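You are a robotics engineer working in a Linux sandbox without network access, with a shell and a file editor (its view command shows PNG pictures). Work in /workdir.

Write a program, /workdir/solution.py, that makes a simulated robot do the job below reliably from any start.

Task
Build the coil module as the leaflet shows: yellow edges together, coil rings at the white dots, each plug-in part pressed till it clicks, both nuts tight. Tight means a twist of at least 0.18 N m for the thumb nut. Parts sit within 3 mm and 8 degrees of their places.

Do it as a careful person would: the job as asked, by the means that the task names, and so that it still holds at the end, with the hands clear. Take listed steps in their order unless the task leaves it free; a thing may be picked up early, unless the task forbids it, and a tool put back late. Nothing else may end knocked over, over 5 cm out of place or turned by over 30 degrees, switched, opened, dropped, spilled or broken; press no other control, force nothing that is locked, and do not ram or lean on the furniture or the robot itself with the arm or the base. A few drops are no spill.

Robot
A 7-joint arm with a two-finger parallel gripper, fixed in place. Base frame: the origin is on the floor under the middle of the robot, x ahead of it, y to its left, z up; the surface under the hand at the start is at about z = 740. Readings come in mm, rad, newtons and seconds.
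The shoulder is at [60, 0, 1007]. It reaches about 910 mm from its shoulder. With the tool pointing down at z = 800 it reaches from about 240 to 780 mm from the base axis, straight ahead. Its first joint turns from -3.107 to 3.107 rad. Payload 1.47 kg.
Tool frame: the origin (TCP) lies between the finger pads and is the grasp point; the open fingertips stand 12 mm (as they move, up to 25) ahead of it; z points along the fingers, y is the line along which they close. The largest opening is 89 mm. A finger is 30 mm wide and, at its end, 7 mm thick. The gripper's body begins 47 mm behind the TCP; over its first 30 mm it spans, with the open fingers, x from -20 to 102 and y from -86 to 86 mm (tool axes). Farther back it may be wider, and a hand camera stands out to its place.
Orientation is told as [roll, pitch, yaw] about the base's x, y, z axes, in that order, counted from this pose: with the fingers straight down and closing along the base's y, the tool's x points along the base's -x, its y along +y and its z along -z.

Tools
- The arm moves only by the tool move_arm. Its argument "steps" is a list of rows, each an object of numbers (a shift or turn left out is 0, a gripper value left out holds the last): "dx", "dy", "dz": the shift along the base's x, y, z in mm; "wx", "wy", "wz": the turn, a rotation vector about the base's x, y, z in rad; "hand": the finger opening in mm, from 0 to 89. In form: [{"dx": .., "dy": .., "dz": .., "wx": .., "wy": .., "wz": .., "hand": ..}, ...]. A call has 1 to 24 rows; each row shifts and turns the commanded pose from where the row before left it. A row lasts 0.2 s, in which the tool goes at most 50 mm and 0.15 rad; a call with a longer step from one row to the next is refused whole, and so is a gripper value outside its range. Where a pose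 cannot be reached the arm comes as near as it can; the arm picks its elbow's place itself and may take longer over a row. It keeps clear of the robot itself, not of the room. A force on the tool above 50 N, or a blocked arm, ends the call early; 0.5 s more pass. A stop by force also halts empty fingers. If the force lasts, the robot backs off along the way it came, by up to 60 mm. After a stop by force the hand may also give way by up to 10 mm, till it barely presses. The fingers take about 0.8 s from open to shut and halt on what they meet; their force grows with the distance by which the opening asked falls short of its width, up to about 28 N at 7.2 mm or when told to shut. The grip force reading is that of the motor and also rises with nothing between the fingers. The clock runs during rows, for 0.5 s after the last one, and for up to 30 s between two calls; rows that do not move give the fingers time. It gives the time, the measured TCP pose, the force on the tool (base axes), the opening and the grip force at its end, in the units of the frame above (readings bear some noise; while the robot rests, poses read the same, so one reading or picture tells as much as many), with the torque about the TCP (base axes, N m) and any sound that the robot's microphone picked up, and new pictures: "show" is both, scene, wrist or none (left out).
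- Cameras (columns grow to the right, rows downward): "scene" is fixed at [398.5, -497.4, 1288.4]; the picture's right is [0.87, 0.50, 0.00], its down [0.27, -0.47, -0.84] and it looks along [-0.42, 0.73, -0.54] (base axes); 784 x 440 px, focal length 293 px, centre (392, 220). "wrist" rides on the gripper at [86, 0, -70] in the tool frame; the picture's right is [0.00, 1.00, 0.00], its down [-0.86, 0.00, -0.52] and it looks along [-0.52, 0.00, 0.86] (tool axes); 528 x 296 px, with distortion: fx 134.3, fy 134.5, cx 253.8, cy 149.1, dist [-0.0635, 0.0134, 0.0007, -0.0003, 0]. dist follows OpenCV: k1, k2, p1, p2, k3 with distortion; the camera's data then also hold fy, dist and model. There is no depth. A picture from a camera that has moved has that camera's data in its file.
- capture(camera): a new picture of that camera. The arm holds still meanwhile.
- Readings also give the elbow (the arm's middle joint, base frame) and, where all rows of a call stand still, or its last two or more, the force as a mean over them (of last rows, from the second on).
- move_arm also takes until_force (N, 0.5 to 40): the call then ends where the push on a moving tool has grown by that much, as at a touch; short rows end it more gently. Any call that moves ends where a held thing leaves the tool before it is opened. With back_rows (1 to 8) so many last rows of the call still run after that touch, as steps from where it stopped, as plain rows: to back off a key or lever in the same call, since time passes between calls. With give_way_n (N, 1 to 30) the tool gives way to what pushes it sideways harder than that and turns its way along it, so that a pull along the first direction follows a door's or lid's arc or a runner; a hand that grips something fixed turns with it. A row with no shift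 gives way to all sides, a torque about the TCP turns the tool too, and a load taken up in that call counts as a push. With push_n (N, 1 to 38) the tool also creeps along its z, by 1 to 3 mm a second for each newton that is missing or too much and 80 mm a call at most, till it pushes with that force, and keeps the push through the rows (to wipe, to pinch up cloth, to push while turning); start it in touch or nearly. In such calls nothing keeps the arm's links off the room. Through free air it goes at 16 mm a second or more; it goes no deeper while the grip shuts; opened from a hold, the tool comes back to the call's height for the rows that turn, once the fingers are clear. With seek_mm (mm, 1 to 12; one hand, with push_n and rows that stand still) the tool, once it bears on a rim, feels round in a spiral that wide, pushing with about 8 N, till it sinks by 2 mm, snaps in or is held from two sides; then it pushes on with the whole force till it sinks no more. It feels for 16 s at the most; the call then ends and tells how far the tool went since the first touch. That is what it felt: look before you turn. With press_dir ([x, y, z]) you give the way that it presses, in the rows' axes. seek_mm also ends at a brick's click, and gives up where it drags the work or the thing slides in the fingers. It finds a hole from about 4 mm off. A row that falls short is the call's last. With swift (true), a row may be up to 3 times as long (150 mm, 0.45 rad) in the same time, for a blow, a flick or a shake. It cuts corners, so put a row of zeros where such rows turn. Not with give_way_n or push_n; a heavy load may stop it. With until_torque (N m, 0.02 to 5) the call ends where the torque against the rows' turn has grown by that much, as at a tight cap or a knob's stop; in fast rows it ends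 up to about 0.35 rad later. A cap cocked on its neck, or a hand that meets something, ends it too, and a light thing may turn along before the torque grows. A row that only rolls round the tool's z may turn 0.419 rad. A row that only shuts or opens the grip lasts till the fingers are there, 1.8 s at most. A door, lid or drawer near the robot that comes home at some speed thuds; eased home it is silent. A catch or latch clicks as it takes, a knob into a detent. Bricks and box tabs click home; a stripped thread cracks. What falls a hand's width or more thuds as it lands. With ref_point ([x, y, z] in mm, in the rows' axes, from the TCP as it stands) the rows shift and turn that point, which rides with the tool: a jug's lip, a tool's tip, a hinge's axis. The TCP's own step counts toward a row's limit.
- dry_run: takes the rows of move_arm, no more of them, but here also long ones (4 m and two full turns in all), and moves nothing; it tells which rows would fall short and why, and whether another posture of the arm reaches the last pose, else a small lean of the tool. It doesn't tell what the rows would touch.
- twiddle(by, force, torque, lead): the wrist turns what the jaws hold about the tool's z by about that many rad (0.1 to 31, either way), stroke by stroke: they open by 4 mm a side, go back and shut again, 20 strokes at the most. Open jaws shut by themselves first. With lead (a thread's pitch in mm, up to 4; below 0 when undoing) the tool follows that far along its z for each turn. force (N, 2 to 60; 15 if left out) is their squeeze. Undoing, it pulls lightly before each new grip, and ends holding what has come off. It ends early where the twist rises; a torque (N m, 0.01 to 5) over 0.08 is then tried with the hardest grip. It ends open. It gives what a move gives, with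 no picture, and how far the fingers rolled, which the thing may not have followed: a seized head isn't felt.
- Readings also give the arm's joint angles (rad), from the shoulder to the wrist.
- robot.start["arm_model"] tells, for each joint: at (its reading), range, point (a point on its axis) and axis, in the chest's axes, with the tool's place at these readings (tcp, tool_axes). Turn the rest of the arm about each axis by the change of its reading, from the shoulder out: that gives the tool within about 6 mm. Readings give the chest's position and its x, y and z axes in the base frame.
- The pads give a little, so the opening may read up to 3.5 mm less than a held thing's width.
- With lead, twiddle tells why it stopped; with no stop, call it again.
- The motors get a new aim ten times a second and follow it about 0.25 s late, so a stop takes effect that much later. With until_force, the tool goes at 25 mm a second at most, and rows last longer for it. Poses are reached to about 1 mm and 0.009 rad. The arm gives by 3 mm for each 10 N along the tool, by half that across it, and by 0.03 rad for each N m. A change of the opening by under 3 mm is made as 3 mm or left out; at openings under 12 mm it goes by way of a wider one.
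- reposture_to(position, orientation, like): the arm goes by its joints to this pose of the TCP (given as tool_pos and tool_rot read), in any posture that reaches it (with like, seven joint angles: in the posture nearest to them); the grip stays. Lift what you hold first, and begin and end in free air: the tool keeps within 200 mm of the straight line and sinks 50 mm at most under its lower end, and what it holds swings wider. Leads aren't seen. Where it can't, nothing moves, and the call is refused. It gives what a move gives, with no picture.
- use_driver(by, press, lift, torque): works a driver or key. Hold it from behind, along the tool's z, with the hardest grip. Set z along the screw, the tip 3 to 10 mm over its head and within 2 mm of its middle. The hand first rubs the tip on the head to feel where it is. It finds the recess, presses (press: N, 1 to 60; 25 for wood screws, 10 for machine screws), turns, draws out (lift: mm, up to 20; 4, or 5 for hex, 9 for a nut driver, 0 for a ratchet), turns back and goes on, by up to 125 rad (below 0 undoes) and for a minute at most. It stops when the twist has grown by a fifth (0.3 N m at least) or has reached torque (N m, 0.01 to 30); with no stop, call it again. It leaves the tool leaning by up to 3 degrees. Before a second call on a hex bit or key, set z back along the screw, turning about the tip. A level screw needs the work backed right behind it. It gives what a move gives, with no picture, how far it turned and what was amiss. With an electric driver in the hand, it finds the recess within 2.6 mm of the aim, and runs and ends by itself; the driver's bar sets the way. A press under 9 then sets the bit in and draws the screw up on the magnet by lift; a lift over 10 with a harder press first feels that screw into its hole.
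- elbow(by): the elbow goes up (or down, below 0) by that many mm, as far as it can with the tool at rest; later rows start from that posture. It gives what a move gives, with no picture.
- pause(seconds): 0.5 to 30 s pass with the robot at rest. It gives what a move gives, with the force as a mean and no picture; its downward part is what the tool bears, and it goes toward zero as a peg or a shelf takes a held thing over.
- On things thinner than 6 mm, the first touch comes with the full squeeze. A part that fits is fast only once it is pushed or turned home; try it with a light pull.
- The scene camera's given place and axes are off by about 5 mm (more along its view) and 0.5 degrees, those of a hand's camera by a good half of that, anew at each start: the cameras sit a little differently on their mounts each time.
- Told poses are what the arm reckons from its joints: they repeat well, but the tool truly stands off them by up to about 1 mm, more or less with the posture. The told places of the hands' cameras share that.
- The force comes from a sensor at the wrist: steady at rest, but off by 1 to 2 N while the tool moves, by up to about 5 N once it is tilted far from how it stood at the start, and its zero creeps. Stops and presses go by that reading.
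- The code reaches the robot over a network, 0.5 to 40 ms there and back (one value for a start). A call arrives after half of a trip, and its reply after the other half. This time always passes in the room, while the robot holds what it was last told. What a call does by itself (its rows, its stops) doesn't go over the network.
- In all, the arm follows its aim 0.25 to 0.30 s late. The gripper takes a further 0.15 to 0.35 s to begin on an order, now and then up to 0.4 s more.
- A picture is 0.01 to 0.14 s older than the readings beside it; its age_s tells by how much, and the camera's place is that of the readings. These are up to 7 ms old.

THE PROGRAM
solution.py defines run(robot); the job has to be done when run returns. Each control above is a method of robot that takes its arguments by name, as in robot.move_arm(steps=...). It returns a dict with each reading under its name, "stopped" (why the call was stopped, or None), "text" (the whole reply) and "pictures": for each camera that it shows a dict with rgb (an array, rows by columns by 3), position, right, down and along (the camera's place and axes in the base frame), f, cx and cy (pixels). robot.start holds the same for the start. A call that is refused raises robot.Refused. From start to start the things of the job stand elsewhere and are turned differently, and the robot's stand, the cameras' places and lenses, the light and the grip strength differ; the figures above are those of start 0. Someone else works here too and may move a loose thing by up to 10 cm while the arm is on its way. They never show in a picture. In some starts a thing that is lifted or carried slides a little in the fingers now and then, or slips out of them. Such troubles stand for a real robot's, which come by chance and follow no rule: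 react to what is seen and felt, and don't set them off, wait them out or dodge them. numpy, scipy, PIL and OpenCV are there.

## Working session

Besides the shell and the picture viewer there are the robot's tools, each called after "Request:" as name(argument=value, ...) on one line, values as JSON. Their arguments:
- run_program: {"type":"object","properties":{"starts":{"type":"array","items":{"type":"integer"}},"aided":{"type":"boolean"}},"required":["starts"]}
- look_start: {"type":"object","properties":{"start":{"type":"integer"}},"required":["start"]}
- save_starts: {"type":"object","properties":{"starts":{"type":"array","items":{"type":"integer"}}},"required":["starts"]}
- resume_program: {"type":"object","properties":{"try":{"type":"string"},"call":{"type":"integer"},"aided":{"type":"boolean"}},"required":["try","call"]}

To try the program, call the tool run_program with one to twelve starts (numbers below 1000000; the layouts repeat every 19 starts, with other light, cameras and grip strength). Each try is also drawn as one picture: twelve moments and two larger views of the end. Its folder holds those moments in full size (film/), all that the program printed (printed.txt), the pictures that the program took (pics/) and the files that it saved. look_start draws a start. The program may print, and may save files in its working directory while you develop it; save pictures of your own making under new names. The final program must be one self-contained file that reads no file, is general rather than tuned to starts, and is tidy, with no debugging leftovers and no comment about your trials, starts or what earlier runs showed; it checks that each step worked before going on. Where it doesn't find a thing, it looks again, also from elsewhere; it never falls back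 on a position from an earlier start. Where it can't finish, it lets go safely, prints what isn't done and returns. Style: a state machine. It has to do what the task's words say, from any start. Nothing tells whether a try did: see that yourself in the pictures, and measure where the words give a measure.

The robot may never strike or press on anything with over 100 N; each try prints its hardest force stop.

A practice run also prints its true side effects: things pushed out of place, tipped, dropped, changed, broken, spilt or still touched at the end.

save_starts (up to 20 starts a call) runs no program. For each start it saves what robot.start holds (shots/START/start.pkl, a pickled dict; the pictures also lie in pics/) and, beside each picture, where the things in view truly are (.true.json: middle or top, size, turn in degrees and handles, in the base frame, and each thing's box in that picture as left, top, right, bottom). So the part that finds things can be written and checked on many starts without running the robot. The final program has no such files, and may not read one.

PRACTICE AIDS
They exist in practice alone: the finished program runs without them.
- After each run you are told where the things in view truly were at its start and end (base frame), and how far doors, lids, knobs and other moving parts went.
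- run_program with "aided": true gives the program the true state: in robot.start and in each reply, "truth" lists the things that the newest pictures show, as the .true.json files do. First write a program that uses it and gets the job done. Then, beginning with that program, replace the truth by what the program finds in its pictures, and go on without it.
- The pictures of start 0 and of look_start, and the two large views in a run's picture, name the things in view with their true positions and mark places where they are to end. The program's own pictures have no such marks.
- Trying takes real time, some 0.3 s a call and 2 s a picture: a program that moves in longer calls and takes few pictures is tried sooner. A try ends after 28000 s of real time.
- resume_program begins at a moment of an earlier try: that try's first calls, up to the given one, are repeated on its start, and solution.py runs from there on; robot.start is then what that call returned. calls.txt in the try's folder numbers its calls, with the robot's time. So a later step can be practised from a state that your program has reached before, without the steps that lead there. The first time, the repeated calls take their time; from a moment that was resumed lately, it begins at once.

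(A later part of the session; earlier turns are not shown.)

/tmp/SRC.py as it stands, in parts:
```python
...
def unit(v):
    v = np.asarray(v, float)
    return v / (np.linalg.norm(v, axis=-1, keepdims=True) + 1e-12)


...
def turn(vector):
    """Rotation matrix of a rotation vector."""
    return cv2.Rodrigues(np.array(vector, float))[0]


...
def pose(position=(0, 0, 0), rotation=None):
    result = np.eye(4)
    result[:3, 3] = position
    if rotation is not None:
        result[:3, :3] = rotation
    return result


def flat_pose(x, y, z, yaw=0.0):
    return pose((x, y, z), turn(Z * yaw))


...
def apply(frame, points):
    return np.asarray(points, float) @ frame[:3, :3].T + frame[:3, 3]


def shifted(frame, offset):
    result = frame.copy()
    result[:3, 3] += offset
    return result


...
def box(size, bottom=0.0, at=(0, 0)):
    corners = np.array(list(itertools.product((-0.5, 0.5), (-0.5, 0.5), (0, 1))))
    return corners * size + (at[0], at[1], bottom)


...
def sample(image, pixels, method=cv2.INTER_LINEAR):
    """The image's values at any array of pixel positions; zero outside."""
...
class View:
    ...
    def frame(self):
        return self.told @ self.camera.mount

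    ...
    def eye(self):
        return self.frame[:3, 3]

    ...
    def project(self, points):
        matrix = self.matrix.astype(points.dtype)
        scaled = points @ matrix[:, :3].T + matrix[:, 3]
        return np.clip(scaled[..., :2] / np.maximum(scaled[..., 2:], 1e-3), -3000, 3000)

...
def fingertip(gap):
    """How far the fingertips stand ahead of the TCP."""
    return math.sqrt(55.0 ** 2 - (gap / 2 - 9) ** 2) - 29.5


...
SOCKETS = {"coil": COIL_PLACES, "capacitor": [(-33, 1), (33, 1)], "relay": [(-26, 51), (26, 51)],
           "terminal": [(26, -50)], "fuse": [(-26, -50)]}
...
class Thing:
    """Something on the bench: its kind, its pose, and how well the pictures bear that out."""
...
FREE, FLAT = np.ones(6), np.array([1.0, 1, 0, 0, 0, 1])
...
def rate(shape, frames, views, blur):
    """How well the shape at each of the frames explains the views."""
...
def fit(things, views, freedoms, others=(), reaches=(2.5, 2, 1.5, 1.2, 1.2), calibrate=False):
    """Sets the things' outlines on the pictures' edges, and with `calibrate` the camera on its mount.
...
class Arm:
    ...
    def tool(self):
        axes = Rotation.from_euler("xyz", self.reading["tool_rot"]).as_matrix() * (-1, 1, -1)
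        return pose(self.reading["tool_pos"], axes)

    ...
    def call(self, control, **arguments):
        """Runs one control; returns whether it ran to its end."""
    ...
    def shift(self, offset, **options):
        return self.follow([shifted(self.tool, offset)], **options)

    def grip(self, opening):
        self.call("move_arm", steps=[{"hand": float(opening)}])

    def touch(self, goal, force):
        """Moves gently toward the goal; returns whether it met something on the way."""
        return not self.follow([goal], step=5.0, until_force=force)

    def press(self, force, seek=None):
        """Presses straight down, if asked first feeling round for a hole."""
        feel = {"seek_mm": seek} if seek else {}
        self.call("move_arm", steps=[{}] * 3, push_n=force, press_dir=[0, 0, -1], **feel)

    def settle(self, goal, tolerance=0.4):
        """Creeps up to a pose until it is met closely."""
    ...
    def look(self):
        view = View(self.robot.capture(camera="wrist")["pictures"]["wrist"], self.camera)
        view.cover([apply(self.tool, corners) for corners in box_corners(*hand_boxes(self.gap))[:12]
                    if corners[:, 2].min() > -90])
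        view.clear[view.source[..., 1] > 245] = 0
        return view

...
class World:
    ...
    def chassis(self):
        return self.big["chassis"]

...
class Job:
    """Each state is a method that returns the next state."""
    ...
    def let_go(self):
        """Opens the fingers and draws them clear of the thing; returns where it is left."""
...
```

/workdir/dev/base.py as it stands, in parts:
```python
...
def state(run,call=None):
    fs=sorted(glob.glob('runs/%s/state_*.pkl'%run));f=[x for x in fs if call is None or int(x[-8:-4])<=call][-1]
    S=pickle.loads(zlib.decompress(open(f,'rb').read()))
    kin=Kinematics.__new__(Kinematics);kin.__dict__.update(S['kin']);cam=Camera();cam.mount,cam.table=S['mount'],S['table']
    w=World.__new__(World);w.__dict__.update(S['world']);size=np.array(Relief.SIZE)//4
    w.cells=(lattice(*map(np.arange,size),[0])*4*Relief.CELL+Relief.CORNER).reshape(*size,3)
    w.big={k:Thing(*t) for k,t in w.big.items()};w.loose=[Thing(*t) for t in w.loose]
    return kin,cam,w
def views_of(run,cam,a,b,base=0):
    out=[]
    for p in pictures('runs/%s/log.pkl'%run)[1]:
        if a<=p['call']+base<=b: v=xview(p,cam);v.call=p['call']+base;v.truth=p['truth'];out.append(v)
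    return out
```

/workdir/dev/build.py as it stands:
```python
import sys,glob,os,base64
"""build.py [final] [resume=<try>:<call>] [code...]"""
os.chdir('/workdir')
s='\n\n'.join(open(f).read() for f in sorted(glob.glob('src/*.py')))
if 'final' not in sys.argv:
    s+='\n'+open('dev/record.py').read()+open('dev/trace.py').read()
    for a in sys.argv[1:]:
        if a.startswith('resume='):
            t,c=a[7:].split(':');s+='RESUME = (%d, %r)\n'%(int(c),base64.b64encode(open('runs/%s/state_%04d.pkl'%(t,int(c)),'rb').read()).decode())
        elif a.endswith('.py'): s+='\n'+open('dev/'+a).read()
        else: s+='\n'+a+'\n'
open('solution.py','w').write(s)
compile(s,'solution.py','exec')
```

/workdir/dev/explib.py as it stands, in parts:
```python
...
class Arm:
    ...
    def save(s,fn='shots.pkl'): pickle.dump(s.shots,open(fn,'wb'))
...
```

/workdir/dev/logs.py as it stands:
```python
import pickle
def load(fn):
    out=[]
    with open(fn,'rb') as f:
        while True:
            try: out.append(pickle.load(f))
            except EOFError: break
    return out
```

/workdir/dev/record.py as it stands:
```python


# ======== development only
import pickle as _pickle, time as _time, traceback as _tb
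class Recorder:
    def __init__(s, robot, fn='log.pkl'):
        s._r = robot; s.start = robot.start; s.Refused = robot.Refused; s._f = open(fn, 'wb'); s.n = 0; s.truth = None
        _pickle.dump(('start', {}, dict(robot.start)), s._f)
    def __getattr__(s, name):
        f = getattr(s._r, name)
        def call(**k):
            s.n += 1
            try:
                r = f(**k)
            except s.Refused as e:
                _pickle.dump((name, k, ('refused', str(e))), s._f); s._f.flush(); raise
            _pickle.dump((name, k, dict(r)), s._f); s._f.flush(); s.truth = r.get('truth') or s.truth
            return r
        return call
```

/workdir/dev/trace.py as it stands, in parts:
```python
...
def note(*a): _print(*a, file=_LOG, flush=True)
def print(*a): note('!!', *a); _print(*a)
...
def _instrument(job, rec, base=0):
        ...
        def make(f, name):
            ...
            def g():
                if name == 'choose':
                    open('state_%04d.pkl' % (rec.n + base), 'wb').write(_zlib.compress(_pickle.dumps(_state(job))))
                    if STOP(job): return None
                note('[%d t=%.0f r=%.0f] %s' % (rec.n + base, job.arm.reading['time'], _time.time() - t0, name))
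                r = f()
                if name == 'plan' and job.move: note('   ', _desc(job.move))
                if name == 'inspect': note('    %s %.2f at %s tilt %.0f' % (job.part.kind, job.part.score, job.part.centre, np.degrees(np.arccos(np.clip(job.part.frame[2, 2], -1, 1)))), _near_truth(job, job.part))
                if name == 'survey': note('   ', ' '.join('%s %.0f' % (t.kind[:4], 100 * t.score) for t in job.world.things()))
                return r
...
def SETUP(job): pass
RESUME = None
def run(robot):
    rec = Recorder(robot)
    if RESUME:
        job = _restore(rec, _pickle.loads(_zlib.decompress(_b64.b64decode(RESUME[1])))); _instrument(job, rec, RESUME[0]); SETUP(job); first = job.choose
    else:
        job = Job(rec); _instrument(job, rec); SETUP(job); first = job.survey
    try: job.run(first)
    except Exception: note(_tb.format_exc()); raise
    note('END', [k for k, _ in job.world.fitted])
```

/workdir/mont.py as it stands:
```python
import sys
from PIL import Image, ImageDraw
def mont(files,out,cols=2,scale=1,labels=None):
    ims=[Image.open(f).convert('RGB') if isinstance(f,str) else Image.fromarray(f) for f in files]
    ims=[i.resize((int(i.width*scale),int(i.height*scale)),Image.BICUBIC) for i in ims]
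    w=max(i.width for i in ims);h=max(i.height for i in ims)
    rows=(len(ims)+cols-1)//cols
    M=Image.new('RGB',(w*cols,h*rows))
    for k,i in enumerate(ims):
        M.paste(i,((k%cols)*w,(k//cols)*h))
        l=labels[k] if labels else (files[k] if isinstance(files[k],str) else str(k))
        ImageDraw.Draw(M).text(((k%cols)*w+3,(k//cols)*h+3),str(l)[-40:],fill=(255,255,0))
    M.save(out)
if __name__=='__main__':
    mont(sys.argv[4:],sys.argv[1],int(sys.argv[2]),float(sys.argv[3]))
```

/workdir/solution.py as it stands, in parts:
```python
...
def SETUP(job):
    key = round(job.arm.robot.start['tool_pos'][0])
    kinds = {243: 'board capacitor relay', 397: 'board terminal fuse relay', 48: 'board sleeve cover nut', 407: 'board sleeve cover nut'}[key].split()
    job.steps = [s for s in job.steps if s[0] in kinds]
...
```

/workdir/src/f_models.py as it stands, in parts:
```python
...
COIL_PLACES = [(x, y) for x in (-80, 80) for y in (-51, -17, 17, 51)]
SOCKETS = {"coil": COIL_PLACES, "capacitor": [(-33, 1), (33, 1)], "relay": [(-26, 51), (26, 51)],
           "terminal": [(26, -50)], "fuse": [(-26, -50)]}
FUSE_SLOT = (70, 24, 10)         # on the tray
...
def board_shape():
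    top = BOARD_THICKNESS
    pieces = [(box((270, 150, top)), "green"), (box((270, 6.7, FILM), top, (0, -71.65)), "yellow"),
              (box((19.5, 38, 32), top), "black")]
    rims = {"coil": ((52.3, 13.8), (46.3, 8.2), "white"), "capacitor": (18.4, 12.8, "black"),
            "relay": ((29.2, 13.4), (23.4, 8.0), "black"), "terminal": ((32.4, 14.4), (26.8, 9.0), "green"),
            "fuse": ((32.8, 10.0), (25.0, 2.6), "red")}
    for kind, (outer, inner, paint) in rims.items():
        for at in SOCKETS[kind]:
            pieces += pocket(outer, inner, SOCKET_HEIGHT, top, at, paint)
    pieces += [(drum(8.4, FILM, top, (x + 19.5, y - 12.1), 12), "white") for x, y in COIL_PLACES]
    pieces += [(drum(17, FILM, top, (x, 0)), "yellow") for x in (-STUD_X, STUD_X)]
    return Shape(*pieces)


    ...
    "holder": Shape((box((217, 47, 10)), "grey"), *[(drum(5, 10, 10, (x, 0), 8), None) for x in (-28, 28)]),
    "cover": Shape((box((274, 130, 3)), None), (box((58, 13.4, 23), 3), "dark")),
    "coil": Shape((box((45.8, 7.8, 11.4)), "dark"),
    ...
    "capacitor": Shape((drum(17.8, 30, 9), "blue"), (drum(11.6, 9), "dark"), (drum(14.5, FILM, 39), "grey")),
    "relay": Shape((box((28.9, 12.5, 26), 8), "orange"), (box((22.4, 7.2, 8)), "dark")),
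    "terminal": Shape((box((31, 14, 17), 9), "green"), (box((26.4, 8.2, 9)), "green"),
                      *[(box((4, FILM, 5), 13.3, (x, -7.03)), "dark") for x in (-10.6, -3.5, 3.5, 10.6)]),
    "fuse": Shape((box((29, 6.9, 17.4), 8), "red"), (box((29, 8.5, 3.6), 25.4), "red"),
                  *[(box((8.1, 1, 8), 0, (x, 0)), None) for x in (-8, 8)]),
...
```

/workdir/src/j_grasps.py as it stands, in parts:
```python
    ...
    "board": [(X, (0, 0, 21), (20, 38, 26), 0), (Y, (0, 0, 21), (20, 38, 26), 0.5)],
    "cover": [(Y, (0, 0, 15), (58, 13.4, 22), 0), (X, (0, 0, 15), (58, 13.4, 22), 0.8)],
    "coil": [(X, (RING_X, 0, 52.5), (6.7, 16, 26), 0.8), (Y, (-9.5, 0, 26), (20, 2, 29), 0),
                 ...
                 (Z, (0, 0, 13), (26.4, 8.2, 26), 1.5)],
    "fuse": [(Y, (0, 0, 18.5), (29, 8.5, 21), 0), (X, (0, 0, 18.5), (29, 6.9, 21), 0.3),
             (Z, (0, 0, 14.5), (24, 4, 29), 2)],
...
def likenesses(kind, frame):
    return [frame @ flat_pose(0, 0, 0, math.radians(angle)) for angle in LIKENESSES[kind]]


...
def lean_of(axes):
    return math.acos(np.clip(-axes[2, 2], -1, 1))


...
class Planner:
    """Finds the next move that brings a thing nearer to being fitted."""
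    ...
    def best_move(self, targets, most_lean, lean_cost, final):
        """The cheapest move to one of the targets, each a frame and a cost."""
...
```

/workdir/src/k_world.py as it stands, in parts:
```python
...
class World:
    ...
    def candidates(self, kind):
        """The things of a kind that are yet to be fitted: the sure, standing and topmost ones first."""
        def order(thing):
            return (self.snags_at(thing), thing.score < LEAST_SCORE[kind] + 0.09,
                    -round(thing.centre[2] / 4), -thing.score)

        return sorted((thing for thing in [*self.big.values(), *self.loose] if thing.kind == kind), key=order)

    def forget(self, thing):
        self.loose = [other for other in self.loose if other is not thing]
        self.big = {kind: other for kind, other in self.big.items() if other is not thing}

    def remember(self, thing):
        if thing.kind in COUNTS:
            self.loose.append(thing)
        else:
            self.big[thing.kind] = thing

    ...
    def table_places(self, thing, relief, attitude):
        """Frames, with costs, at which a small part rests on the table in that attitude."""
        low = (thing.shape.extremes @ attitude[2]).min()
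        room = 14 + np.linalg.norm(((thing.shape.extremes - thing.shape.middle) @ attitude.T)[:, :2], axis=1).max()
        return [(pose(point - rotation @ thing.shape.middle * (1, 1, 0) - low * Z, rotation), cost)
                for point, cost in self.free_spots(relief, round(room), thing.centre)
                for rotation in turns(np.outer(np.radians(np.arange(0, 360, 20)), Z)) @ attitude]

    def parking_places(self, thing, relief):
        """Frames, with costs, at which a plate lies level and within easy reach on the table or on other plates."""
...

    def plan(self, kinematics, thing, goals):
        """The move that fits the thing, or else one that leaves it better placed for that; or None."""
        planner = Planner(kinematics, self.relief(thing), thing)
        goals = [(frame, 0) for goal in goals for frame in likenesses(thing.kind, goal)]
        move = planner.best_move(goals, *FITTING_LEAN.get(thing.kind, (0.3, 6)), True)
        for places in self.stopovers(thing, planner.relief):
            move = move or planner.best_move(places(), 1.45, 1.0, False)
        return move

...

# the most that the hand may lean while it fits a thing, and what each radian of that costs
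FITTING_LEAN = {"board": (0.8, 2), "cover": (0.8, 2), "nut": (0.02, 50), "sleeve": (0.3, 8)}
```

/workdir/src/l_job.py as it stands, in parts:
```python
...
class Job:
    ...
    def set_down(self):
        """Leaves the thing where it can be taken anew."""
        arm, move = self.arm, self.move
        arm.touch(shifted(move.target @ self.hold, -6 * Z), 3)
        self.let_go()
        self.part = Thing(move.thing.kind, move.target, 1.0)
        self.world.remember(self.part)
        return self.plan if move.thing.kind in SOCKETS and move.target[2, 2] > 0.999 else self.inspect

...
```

View /tmp/a.png

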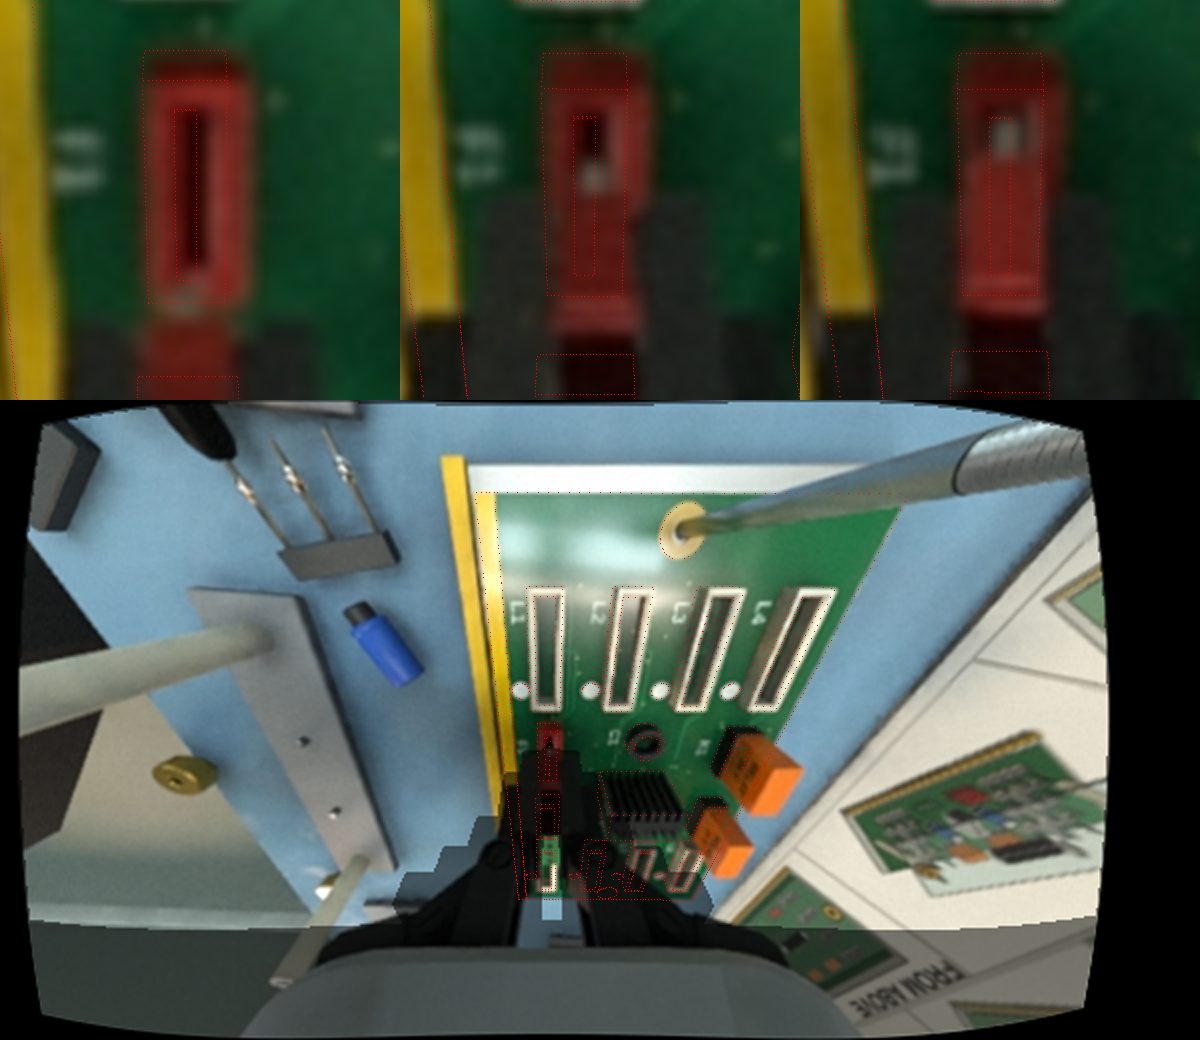

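```bash
cd /workdir; export OMP_NUM_THREADS=1; cat > dev/x.py <<'E'
from base import *
acc=0;wt=0
res=0.125
xs=np.arange(-60,60,res)+res/2;ys=-(np.arange(-66,66,res)+res/2)
P=np.stack(np.broadcast_arrays(xs[None],ys[:,None],10.),-1)
for run,a,b in (('018_start11',0,60),('018_start3',0,60),('018_start0',0,60),('018_start2',0,75),('018_start11',68,125),('018_start3',68,125)):
    kin,cam,w=state(run,b if a else 45)
    V=[v for v in views_of(run,cam,a,b) ]
    B=w.big['board'] if not a else Thing('board',w.chassis.frame@pose(19*Z))
    for v in V:
        d=np.linalg.norm(v.eye-B.centre)
        if d>270: continue
        t=Thing('board',B.frame.copy())
        if rate(t.shape,t.frame[None],[v],0.8)[0]<0.38: continue
        fit([t],[v],[FREE],(),(2,1.5,1.2,1.2))
        Q=apply(t.frame,P);px=v.project(Q)
        k=sample(v.clear,px)*(200/np.linalg.norm(Q-v.eye,axis=2))**4*(unit(v.eye-Q)[...,2]>0.75)
        acc=acc+sample(v.image,px,cv2.INTER_CUBIC)*k[...,None];wt=wt+k
        print(run,v.call,int(d),end='; ')
im=np.clip(acc/(wt[...,None]+1e-6)*1.3,0,255).astype(np.uint8)
np.save('/tmp/avg.npy',im)
for kind in ('capacitor','relay','terminal','fuse'):
    for x,y in SOCKETS[kind]:
        u,v=int((x+60)/res),int((66-y)/res);cv2.line(im,(u-12,v),(u+12,v),(0,255,255));cv2.line(im,(u,v-12),(u,v+12),(0,255,255))
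cv2.imwrite('/tmp/a.png',im[...,::-1])
E
python dev/x.py
```

```text
018_start11 27 189; 018_start11 29 234; 018_start11 48 188; 018_start11 50 188; 018_start11 54 188; 018_start11 57 152; 018_start3 26 188; 018_start3 28 223; 018_start3 47 187; 018_start3 49 188; 018_start3 52 188; 018_start3 54 148; 018_start0 27 185; 018_start0 29 214; 018_start0 48 191; 018_start0 50 192; 018_start0 53 191; 018_start0 56 158; 018_start2 26 197; 018_start2 28 203; 018_start2 47 218; 018_start2 49 185; 018_start2 52 217; 018_start11 72 155; 018_start11 97 258; 018_start11 105 265; 018_start11 118 230; 018_start3 70 150; 018_start3 72 240; 018_start3 78 225; 018_start3 98 243; 018_start3 118 267; 018_start3 123 229; 
```

View /tmp/a.png

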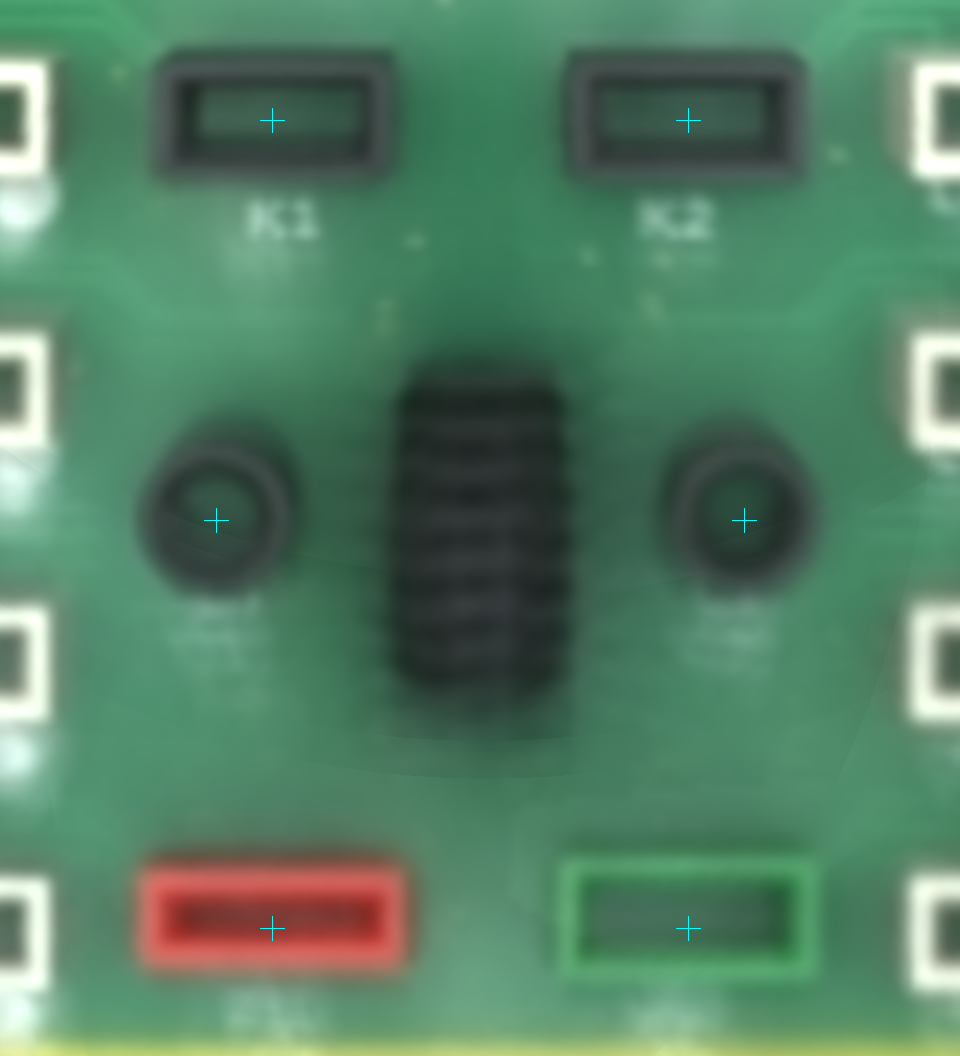

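```bash
cd /workdir; export OMP_NUM_THREADS=1; cat > dev/x.py <<'E'
import numpy as np,cv2
from scipy.signal import find_peaks
im=np.load('/tmp/avg.npy').astype(float);res=.125
def edges(p,o,s):
    g=np.linalg.norm(np.gradient(cv2.GaussianBlur(p[:,None],(0,0),1.5)[:,0],axis=0),axis=1)
    k=find_peaks(g,prominence=.5)[0];return [round(o+s*(i+.5)*res,1) for i in k]
for name,x,y,hx in (('fuse',-26,-49,6),('term',26,-49,6),('K1',-26,51,6),('K2',26,51,6),('C1',-33,1,1),('C2',33,1,1),('L',-57.5,-51,1),('L',57.5,-51,1),('L',-57.5,51,1),('L',57.5,51,1),('L',57.5,17,1),('L',57.5,-17,1)):
    u,v=int((x+60)/res),int((66-y)/res);a=max(0,v-110)
    print(name,'y',edges(im[a:v+110,u-hx*8:u+hx*8].mean(1),66-a*res,-1))
    if name!='L':print('    x',edges(im[v-8:v+8,u-160:u+160].mean(0),-60+(u-160)*res,1))
E
python dev/x.py
```

```text
fuse y [np.float64(-42.6), np.float64(-45.7), np.float64(-51.8), np.float64(-55.2), np.float64(-61.1)]
    x [np.float64(-42.7), np.float64(-39.7), np.float64(-12.2), np.float64(-9.6)]
term y [np.float64(-38.3), np.float64(-40.9), np.float64(-43.3), np.float64(-54.3), np.float64(-59.6)]
    x [np.float64(6.9), np.float64(9.7), np.float64(12.3), np.float64(36.1), np.float64(39.6), np.float64(42.3)]
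K1 y [np.float64(60.2), np.float64(58.3), np.float64(56.6), np.float64(54.6), np.float64(49.3), np.float64(45.1), np.float64(41.1), np.float64(38.4)]
    x [np.float64(-38.1), np.float64(-34.9), np.float64(-15.4), np.float64(-13.3), np.float64(-9.7)]
K2 y [np.float64(60.1), np.float64(56.6), np.float64(54.7), np.float64(48.8), np.float64(45.2), np.float64(41.1), np.float64(38.4)]
    x [np.float64(10.1), np.float64(11.6), np.float64(13.4), np.float64(15.7), np.float64(35.4), np.float64(38.7)]
C1 y [np.float64(14.2), np.float64(8.4), np.float64(5.7), np.float64(0.7), np.float64(-4.1), np.float64(-9.1), np.float64(-11.3)]
    x [np.float64(-52.4), np.float64(-43.1), np.float64(-35.6), np.float64(-27.9), np.float64(-25.9), np.float64(-24.1)]
C2 y [np.float64(14.2), np.float64(8.2), np.float64(-2.7), np.float64(-8.7), np.float64(-12.3)]
    x [np.float64(21.6), np.float64(26.3), np.float64(35.6), np.float64(40.3)]
L y [np.float64(-37.8), np.float64(-43.7), np.float64(-46.3), np.float64(-49.3), np.float64(-55.1), np.float64(-57.7), np.float64(-59.1), np.float64(-63.6)]
L y [np.float64(-43.6), np.float64(-46.6), np.float64(-54.7), np.float64(-57.8), np.float64(-63.9)]
L y [np.float64(63.9), np.float64(62.6), np.float64(58.1), np.float64(55.4), np.float64(51.7), np.float64(49.3), np.float64(47.2), np.float64(44.2), np.float64(42.1), np.float64(37.8)]
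L y [np.float64(63.8), np.float64(58.1), np.float64(55.4), np.float64(47.2), np.float64(43.8), np.float64(41.6), np.float64(39.4)]
L y [np.float64(24.2), np.float64(21.4), np.float64(12.9), np.float64(9.9), np.float64(7.2), np.float64(5.4), np.float64(3.9)]
L y [np.float64(-9.7), np.float64(-12.6), np.float64(-20.9), np.float64(-24.1), np.float64(-28.7)]
```

```bash
cd /workdir; export OMP_NUM_THREADS=1; python - <<'E'
import re
def sub(f,a,b,n=1):
    s=open(f).read(); assert s.count(a)>=1,(f,a); open(f,'w').write(s.replace(a,b))
m='src/f_models.py'
sub(m,'''"capacitor": [(-33, 1), (33, 1)], "relay": [(-26, 51), (26, 51)],
           "terminal": [(26, -50)], "fuse": [(-26, -50)]}''','''"capacitor": [(-33, 1.2), (33, 1.2)], "relay": [(-26, 52), (26, 52)],
           "terminal": [(26, -49)], "fuse": [(-26, -49)]}''')
sub(m,'"terminal": ((32.4, 14.4), (26.8, 9.0), "green"),\n            "fuse": ((32.8, 10.0), (25.0, 2.6), "red")}','"terminal": ((32.5, 15.6), (27.3, 10.4), "green"),\n            "fuse": ((33.0, 12.6), (27.4, 6.0), "red")}')
sub(m,'(box((58, 13.4, 23), 3), "dark")','(box((60, 16, 23), 3), "dark")')
sub('src/j_grasps.py','(58, 13.4, 22)','(60, 16, 22)')
sub('src/j_grasps.py','(29, 8.5, 21)','(29, 9, 21)')
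sub(m,'box((29, 8.5, 3.6), 25.4)','box((29, 9, 3.6), 25.4)')
sub('src/j_grasps.py','(28.9, 12.5, 26)','(29, 13, 26)')
sub(m,'(28.9, 12.5, 26)','(29, 13, 26)')
w='src/k_world.py'
s=open(w).read()
a=s.index('    def plan(self, kinematics, thing, goals):');b=s.index('# the most that the hand may lean')
s=s[:a]+'''    def upright_places(self, thing, relief):
        """Frames, with costs, at which a small part can stand: the fuse only in its slot on the tray."""
        if thing.kind != "fuse":
            return self.table_places(thing, relief, np.eye(3))
        slots = likenesses("fuse", self.big["tray"].frame @ pose(FUSE_SLOT)) if "tray" in self.big else []
        return [(slot, 0) for slot in slots if np.linalg.norm(slot[:3, 3] - thing.frame[:3, 3]) > 8]

    def plan(self, kinematics, thing, goals):
        """The move that fits the thing, or else one that leaves it better placed for that; or None."""
        planner = Planner(kinematics, self.relief(thing), thing)
        goals = [(frame, 0) for goal in goals for frame in likenesses(thing.kind, goal)]
        move = planner.best_move(goals, *FITTING_LEAN.get(thing.kind, (0.3, 6)), True)
        for places in self.stopovers(planner) if move is None else ():
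            if move := planner.best_move(places, 1.45, 1.0, False):
                break
        return move

    def stopovers(self, planner):
        """Lists of places where a thing may be put down for a new grip, the most useful first."""
        thing, relief = planner.thing, planner.relief
        if thing.kind in ("board", "cover"):
            yield self.parking_places(thing, relief)
            return
        upright = self.upright_places(thing, relief)
        yield upright
        lying = self.table_places(thing, relief, turn(math.pi / 2 * X))
        for frame, _ in upright[::4][:4] if len(upright) > 2 else upright[:1]:
            back = Planner(planner.kinematics, relief, Thing(thing.kind, frame)).best_move(lying, 0.95, 1.0, False)
            if back is not None:
                yield [(back.target @ flat_pose(0, 0, 0, spin), 0) for spin in (0, math.pi)]
        yield lying + self.table_places(thing, relief, turn(-math.pi / 2 * X))


'''+s[b:]
open(w,'w').write(s)
sub('src/l_job.py','arm.touch(shifted(move.target @ self.hold, -6 * Z), 3)','arm.touch(shifted(move.target @ self.hold, -10 * Z), 3)')
b='dev/build.py'
sub(b,"        elif a.endswith('.py')","""        elif a.startswith('skip='):
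            for t in a[5:].split(','):
                import pickle
                st=pickle.load(open('runs/%s/log.pkl'%t,'rb'))[2];f=sorted(glob.glob('runs/%s/state_*.pkl'%t))[0]
                s+='SKIP[%d] = (0, %r)\\n'%(round(st['tool_pos'][0]),base64.b64encode(open(f,'rb').read()).decode())
        elif a.endswith('.py')""")
t='dev/trace.py'
sub(t,"RESUME = None\ndef run(robot):\n    rec = Recorder(robot)\n    if RESUME:","RESUME = None\nSKIP = {}\nLIMIT = 7\nclass _Halt(Exception): pass\ndef run(robot):\n    rec = Recorder(robot)\n    RESUME = globals()['RESUME'] or SKIP.get(round(robot.start['tool_pos'][0]))\n    if RESUME:")
sub(t,"                if name == 'choose':","                job._n = 0 if name == 'verify' else getattr(job, '_n', 0) + (name == 'inspect')\n                if job.setbacks > LIMIT or job._n > 9: raise _Halt\n                if name == 'choose':")
sub(t,"    except Exception: note(_tb","    except _Halt: note('HALT')\n    except Exception: note(_tb")
E
cat dev/t_moves.py; cat > dev/x.py <<'E'
from base import *
kin,cam,w=state('018_start2',225)
w.chassis
t=w.candidates('fuse')[0]
goals=[w.chassis.frame@pose((-26,-49,21))]
for i in range(4):
    t0=time.time();m=w.plan(kin,t,goals)
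    a = m.thing.frame @ m.hold; b = m.target @ m.hold
    print(m.final,m.pinch.width,np.degrees(lean_of(a)),np.degrees(lean_of(b)),m.cost,m.target[:3,3],time.time()-t0)
    if m.final: break
    w.forget(t);t=Thing('fuse',m.target);w.remember(t)
kin,cam,w=state('018_start0',158)
t=w.candidates('relay')[0]
goals=[w.chassis.frame@pose((-26,52,21))]
for i in range(4):
    t0=time.time();m=w.plan(kin,t,goals)
    a = m.thing.frame @ m.hold; b = m.target @ m.hold
    print(m.final,m.pinch.width,np.degrees(lean_of(a)),np.degrees(lean_of(b)),m.cost,m.target[:3,3],time.time()-t0)
    if m.final: break
    w.forget(t);t=Thing('relay',m.target);w.remember(t)
E
python dev/x.py
```

```text
exec(open('dev/base.py').read())
def world_of(n):
    st,_=survey(n);kin=Kinematics(st)
    w=World(kin.shoulder,[View(p,Camera()) for p in st['pictures'].values()])
    w.bench,w.half_width,m,T=pickle.load(open('dev/stock%d.pkl'%n,'rb'));w.bare,w.explained=pickle.load(open('dev/bare%d.pkl'%n,'rb'))
    for k in COUNTS: w.loose+=sorted([Thing(*t) for t in T if t[0]==k],key=lambda t:-t.score)[:COUNTS[k]]
    w.big={t[0]:Thing(*t) for t in T if t[0] not in COUNTS}
    return kin,w
def desc(m):
    a=m.thing.frame@m.hold;b=m.target@m.hold
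    return '%s%s w%.0f o%d/%d %.0f>%.0f c%.1f'%('F' if m.final else 's',m.thing.kind[:3],m.pinch.width,m.opening,m.release,np.degrees(lean_of(a)),np.degrees(lean_of(b)),m.cost)
def sim(n,verbose=True):
    kin,w=world_of(n);t0=time.time();out=[];count=0
    for kind,places in leaflet_steps():
        places=list(places);tries=0
        while places:
            m=None
            for t in w.candidates(kind):
                m=w.plan(kin,t,[w.chassis.frame@p for p in places])
                if m: break
            tries+=1
            if m is None or tries>3:
                out.append('\n   !!STUCK %s %s\n'%(kind,[(apply(inverse(w.bench),t.centre).round().tolist(),int(np.degrees(np.arccos(min(1,t.frame[2,2]))))) for t in w.candidates(kind)]))
                for t in w.candidates(kind): w.forget(t)
                w.fitted+=[(kind,p) for p in places];break
            w.forget(t);count+=1
            if verbose or m.cost>3.5: out.append(desc(m))
            if m.final:
                k=np.argmin([gap_between(w.chassis.frame@p,m.target)[0] for p in places]);w.fitted.append((kind,places.pop(k)));tries=0
            else: w.remember(Thing(kind,m.target,1.0))
    print(n,'%d moves %.0fs'%(count,time.time()-t0),' | '.join(out),flush=True)
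if __name__=='__main__':
    for n in map(int,sys.argv[2:]): sim(n,sys.argv[1]=='v')
False 29.0 2.1023511089611215 0.0 2.579675390953473 [653.36  16.98 744.5 ] 18.347777605056763
False 29.0 52.499999999999986 37.49999999984912 4.8736988356756745 [597.8   81.76 750.  ] 2.3606770038604736
True 9.0 0.0 0.0 0.2777777777804115 [396.06 423.8  761.39] 1.1007885932922363
False 29.0 0.5892508692246159 0.0 0.8650120844949398 [547.3  247.44 746.5 ] 69.7998628616333
False 29.0 52.50000000000001 37.5 3.0606996915922764 [558.23 234.42 740.  ] 6.641247749328613
True 13.0 0.0 0.0 0.2777777777777779 [472.43 480.62 760.91] 0.8747375011444092
```

```bash
cd /workdir; export OMP_NUM_THREADS=1; cat > dev/subset.py <<'E'
def SETUP(job):
    key = round(job.arm.robot.start['tool_pos'][0])
    kinds = {243: 'board terminal fuse', 397: 'board fuse terminal', 48: 'board sleeve cover nut', 407: 'board sleeve cover nut'}[key].split()
    job.steps = [s for s in job.steps if s[0] in kinds]
def _plug(self):
    arm = self.arm; arm.heard = ''
    arm.touch(self.move.target @ self.hold, 4)
    for force, seek in ((8, None), (14, None), (20, None), (26, None), (24, 3), (32, None)):
        if 'snap' in arm.heard: break
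        arm.press(force, seek)
    self.let_go()
    if 'snap' not in arm.heard:
        top = apply(self.move.target, Z * self.move.thing.shape.extremes[:, 2].max())
        arm.grip(0)
        goal = pose(top + Z * (fingertip(0) - 3), arm.tool[:3, :3])
        arm.settle(shifted(goal, 14 * Z))
        arm.touch(goal, 4); note('top at', arm.tool[2, 3] - goal[2, 3] - 3)
        for force in (12, 22, 30, 38):
            if 'snap' in arm.heard: break
            arm.press(force); note('top at', arm.tool[2, 3] - goal[2, 3] - 3)
        arm.shift(Z * 25); arm.grip(20)
    return self.verify
_plug.__name__ = 'plug'; Job.plug = _plug
def _screw(self):
    arm = self.arm
    arm.touch(self.move.target @ self.hold, 3)
    arm.press(6)
    for by in (6.3, 12.6, 31, 31, 31):
        arm.call("twiddle", by=by, lead=1.0, torque=0.25)
        note('FULL', repr(arm.reading['stopped']), [k for k in arm.reading], '' if by > 7 else arm.reading['text'][:1500])
        view = arm.look()
        if arm.reading['stopped'] or 'tight' in arm.reading['text']: break
    self.let_go()
    return self.verify
_screw.__name__ = 'screw'; Job.screw = _screw
LIMIT = 3
E
python dev/build.py skip=018_start0,018_start2,018_start3,018_start11 subset.py
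```

```text
(no output)
```

Request:
run_program(starts=[0,2,3,11], aided=true)

```text
start 0: the program ran to its end; ended at 320 s after 138 calls; force stops 2, the hardest at 50 N; side effects: cm plug is still touched; picture: runs/019_start0/film.png
truly, at the start (base frame, mm): module chassis middle [455.0, 424.0, 796.0], turned -43.0 degrees; circuit board middle [259.0, 731.0, 773.0], turned -123.0 degrees; spacer sleeve middle [283.0, 321.0, 788.0], turned -44.0 degrees; spacer sleeve middle [412.0, 196.0, 788.0], turned -44.0 degrees; guard cover middle [758.0, 196.0, 772.0], turned 135.0 degrees; plug-in coil middle [-46.0, 587.0, 747.0], turned 23.0 degrees; plug-in coil middle [-10.0, 512.0, 747.0], turned -159.0 degrees; plug-in coil middle [105.0, 485.0, 783.0], turned -47.0 degrees; plug-in coil middle [118.0, 404.0, 751.0], turned -46.0 degrees; plug-in coil middle [55.0, 608.0, 783.0], turned -47.0 degrees; plug-in coil middle [97.0, 563.0, 783.0], turned -47.0 degrees; plug-in coil middle [140.0, 518.0, 783.0], turned -47.0 degrees; plug-in coil middle [208.0, 477.0, 754.0], turned -39.0 degrees; capacitor middle [684.0, 81.0, 749.0], turned -162.0 degrees; capacitor middle [595.0, 7.0, 749.0], turned 176.0 degrees; relay middle [365.0, 333.0, 746.0], turned -49.0 degrees
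truly, at the end (base frame, mm): module chassis middle [453.0, 422.0, 796.0], turned -43.0 degrees; circuit board middle [453.0, 424.0, 816.0], turned -43.0 degrees; spacer sleeve middle [283.0, 321.0, 788.0], turned -44.0 degrees; spacer sleeve middle [412.0, 196.0, 788.0], turned -44.0 degrees; guard cover middle [758.0, 196.0, 772.0], turned 135.0 degrees; plug-in coil middle [-46.0, 587.0, 747.0], turned 23.0 degrees; plug-in coil middle [-10.0, 512.0, 747.0], turned -159.0 degrees; plug-in coil middle [105.0, 485.0, 783.0], turned -47.0 degrees; plug-in coil middle [118.0, 404.0, 751.0], turned -46.0 degrees; plug-in coil middle [55.0, 608.0, 783.0], turned -47.0 degrees; plug-in coil middle [97.0, 563.0, 783.0], turned -47.0 degrees; plug-in coil middle [140.0, 518.0, 783.0], turned -47.0 degrees; plug-in coil middle [208.0, 477.0, 754.0], turned -39.0 degrees; capacitor middle [684.0, 81.0, 749.0], turned -162.0 degrees; capacitor middle [595.0, 7.0, 749.0], turned 176.0 degrees; relay middle [365.0, 333.0, 746.0], turned -49.0 degrees
pick: the hand met something
pick: the terminal is not as it was seen
verify: the terminal is not seen in its place
carry: the module is not where it was

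start 2: the program ran to its end; ended at 275 s after 126 calls; force stops 0; side effects: none; picture: runs/019_start2/film.png
truly, at the start (base frame, mm): module chassis middle [448.0, 444.0, 796.0], turned -41.0 degrees; circuit board middle [244.0, 767.0, 774.0], turned 163.0 degrees; spacer sleeve middle [262.0, 353.0, 788.0], turned -45.0 degrees; spacer sleeve middle [389.0, 226.0, 788.0], turned -45.0 degrees; guard cover middle [802.0, 230.0, 770.0], turned 12.0 degrees; plug-in coil middle [-4.0, 548.0, 747.0], turned -169.0 degrees; plug-in coil middle [91.0, 523.0, 783.0], turned -45.0 degrees; plug-in coil middle [61.0, 450.0, 747.0], turned -29.0 degrees; plug-in coil middle [155.0, 355.0, 747.0], turned -96.0 degrees; plug-in coil middle [81.0, 601.0, 783.0], turned -45.0 degrees; plug-in coil middle [125.0, 557.0, 783.0], turned -45.0 degrees; plug-in coil middle [168.0, 513.0, 783.0], turned -45.0 degrees; plug-in coil middle [247.0, 428.0, 753.0], turned -123.0 degrees; capacitor middle [511.0, 18.0, 749.0], turned 127.0 degrees; capacitor middle [303.0, 396.0, 749.0], turned 165.0 degrees; relay middle [574.0, 78.0, 756.0], turned -144.0 degrees
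truly, at the end (base frame, mm): module chassis middle [448.0, 444.0, 796.0], turned -41.0 degrees; circuit board middle [448.0, 445.0, 776.0], turned -41.0 degrees; spacer sleeve middle [262.0, 353.0, 788.0], turned -45.0 degrees; spacer sleeve middle [389.0, 226.0, 788.0], turned -45.0 degrees; guard cover middle [802.0, 230.0, 770.0], turned 12.0 degrees; plug-in coil middle [-4.0, 548.0, 747.0], turned -169.0 degrees; plug-in coil middle [91.0, 523.0, 783.0], turned -45.0 degrees; plug-in coil middle [61.0, 450.0, 747.0], turned -29.0 degrees; plug-in coil middle [155.0, 355.0, 747.0], turned -96.0 degrees; plug-in coil middle [81.0, 601.0, 783.0], turned -45.0 degrees; plug-in coil middle [125.0, 557.0, 783.0], turned -45.0 degrees; plug-in coil middle [168.0, 513.0, 783.0], turned -45.0 degrees; plug-in coil middle [247.0, 428.0, 753.0], turned -123.0 degrees; capacitor middle [469.0, 86.0, 749.0], turned 37.0 degrees; capacitor middle [303.0, 396.0, 749.0], turned 165.0 degrees; relay middle [574.0, 78.0, 756.0], turned -144.0 degrees
verify: the terminal is not seen in its place
pick: the terminal is not as it was seen
pick: the terminal is not as it was seen
pick: the terminal is not as it was seen

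start 3: the program ran to its end; ended at 956 s after 314 calls; force stops 0; side effects: cm spacer1 is still touched; picture: runs/019_start3/film.png
truly, at the start (base frame, mm): module chassis middle [436.0, 444.0, 796.0], turned -50.0 degrees; circuit board middle [213.0, 719.0, 776.0], turned 134.0 degrees; spacer sleeve middle [213.0, 408.0, 788.0], turned -35.0 degrees; spacer sleeve middle [361.0, 305.0, 788.0], turned -35.0 degrees; guard cover middle [751.0, 333.0, 765.0], turned -147.0 degrees; plug-in coil middle [-65.0, 590.0, 747.0], turned 147.0 degrees; plug-in coil middle [57.0, 561.0, 783.0], turned -37.0 degrees; plug-in coil middle [106.0, 523.0, 783.0], turned -37.0 degrees; plug-in coil middle [101.0, 462.0, 748.0], turned -6.0 degrees; plug-in coil middle [37.0, 636.0, 783.0], turned -37.0 degrees; plug-in coil middle [86.0, 599.0, 783.0], turned -37.0 degrees; plug-in coil middle [135.0, 561.0, 783.0], turned -37.0 degrees; plug-in coil middle [185.0, 523.0, 783.0], turned -37.0 degrees; capacitor middle [450.0, 92.0, 749.0], turned -142.0 degrees; capacitor middle [359.0, 145.0, 749.0], turned -166.0 degrees; relay middle [252.0, 278.0, 746.0], turned -40.0 degrees
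truly, at the end (base frame, mm): module chassis middle [425.0, 442.0, 796.0], turned -46.0 degrees; circuit board middle [426.0, 442.0, 776.0], turned -46.0 degrees; spacer sleeve middle [336.0, 528.0, 905.0], turned -11.0 degrees; spacer sleeve middle [340.0, 532.0, 799.0], turned -35.0 degrees; guard cover middle [751.0, 333.0, 765.0], turned -147.0 degrees; plug-in coil middle [-65.0, 590.0, 747.0], turned 147.0 degrees; plug-in coil middle [57.0, 561.0, 783.0], turned -37.0 degrees; plug-in coil middle [106.0, 523.0, 783.0], turned -37.0 degrees; plug-in coil middle [101.0, 462.0, 748.0], turned -6.0 degrees; plug-in coil middle [37.0, 636.0, 783.0], turned -37.0 degrees; plug-in coil middle [86.0, 599.0, 783.0], turned -37.0 degrees; plug-in coil middle [135.0, 561.0, 783.0], turned -37.0 degrees; plug-in coil middle [185.0, 523.0, 783.0], turned -37.0 degrees; capacitor middle [450.0, 92.0, 749.0], turned -142.0 degrees; capacitor middle [359.0, 145.0, 749.0], turned -166.0 degrees; relay middle [529.0, 152.0, 756.0], turned 124.0 degrees
verify: the sleeve is not seen in its place
the sleeve is not where it was
try_again: the sleeve does not go in
try_again: the sleeve does not go in
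the sleeve is not where it was
the sleeve is not where it was
try_again: the sleeve does not go in

start 11: the program ran to its end; ended at 624 s after 178 calls; force stops 0; side effects: none; picture: runs/019_start11/film.png
truly, at the start (base frame, mm): module chassis middle [414.0, 403.0, 796.0], turned -43.0 degrees; circuit board middle [206.0, 648.0, 776.0], turned -52.0 degrees; spacer sleeve middle [237.0, 323.0, 788.0], turned -43.0 degrees; spacer sleeve middle [369.0, 201.0, 788.0], turned -43.0 degrees; guard cover middle [670.0, 173.0, 767.0], turned 44.0 degrees; plug-in coil middle [-57.0, 477.0, 745.0], turned -43.0 degrees; plug-in coil middle [-1.0, 438.0, 747.0], turned -49.0 degrees; plug-in coil middle [73.0, 395.0, 752.0], turned -103.0 degrees; plug-in coil middle [146.0, 358.0, 750.0], turned -117.0 degrees; plug-in coil middle [37.0, 600.0, 752.0], turned 38.0 degrees; plug-in coil middle [92.0, 521.0, 783.0], turned -43.0 degrees; plug-in coil middle [138.0, 479.0, 783.0], turned -43.0 degrees; plug-in coil middle [229.0, 393.0, 752.0], turned -141.0 degrees; capacitor middle [400.0, 185.0, 749.0], turned -18.0 degrees; capacitor middle [316.0, 125.0, 749.0], turned -70.0 degrees; relay middle [534.0, 264.0, 746.0], turned -12.0 degrees
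truly, at the end (base frame, mm): module chassis middle [414.0, 403.0, 796.0], turned -43.0 degrees; circuit board middle [414.0, 403.0, 776.0], turned -43.0 degrees; spacer sleeve middle [323.0, 487.0, 799.0], turned 94.0 degrees; spacer sleeve middle [505.0, 319.0, 799.0], turned -35.0 degrees; guard cover middle [414.0, 403.0, 850.0], turned -43.0 degrees; plug-in coil middle [-57.0, 477.0, 745.0], turned -43.0 degrees; plug-in coil middle [-1.0, 438.0, 747.0], turned -49.0 degrees; plug-in coil middle [73.0, 395.0, 752.0], turned -103.0 degrees; plug-in coil middle [146.0, 358.0, 750.0], turned -117.0 degrees; plug-in coil middle [37.0, 600.0, 752.0], turned 38.0 degrees; plug-in coil middle [92.0, 521.0, 783.0], turned -43.0 degrees; plug-in coil middle [138.0, 479.0, 783.0], turned -43.0 degrees; plug-in coil middle [229.0, 393.0, 752.0], turned -141.0 degrees; capacitor middle [400.0, 185.0, 749.0], turned -18.0 degrees; capacitor middle [316.0, 125.0, 749.0], turned -70.0 degrees; relay middle [534.0, 264.0, 746.0], turned -12.0 degrees
the nut is not where it was
The coil module is built.
```

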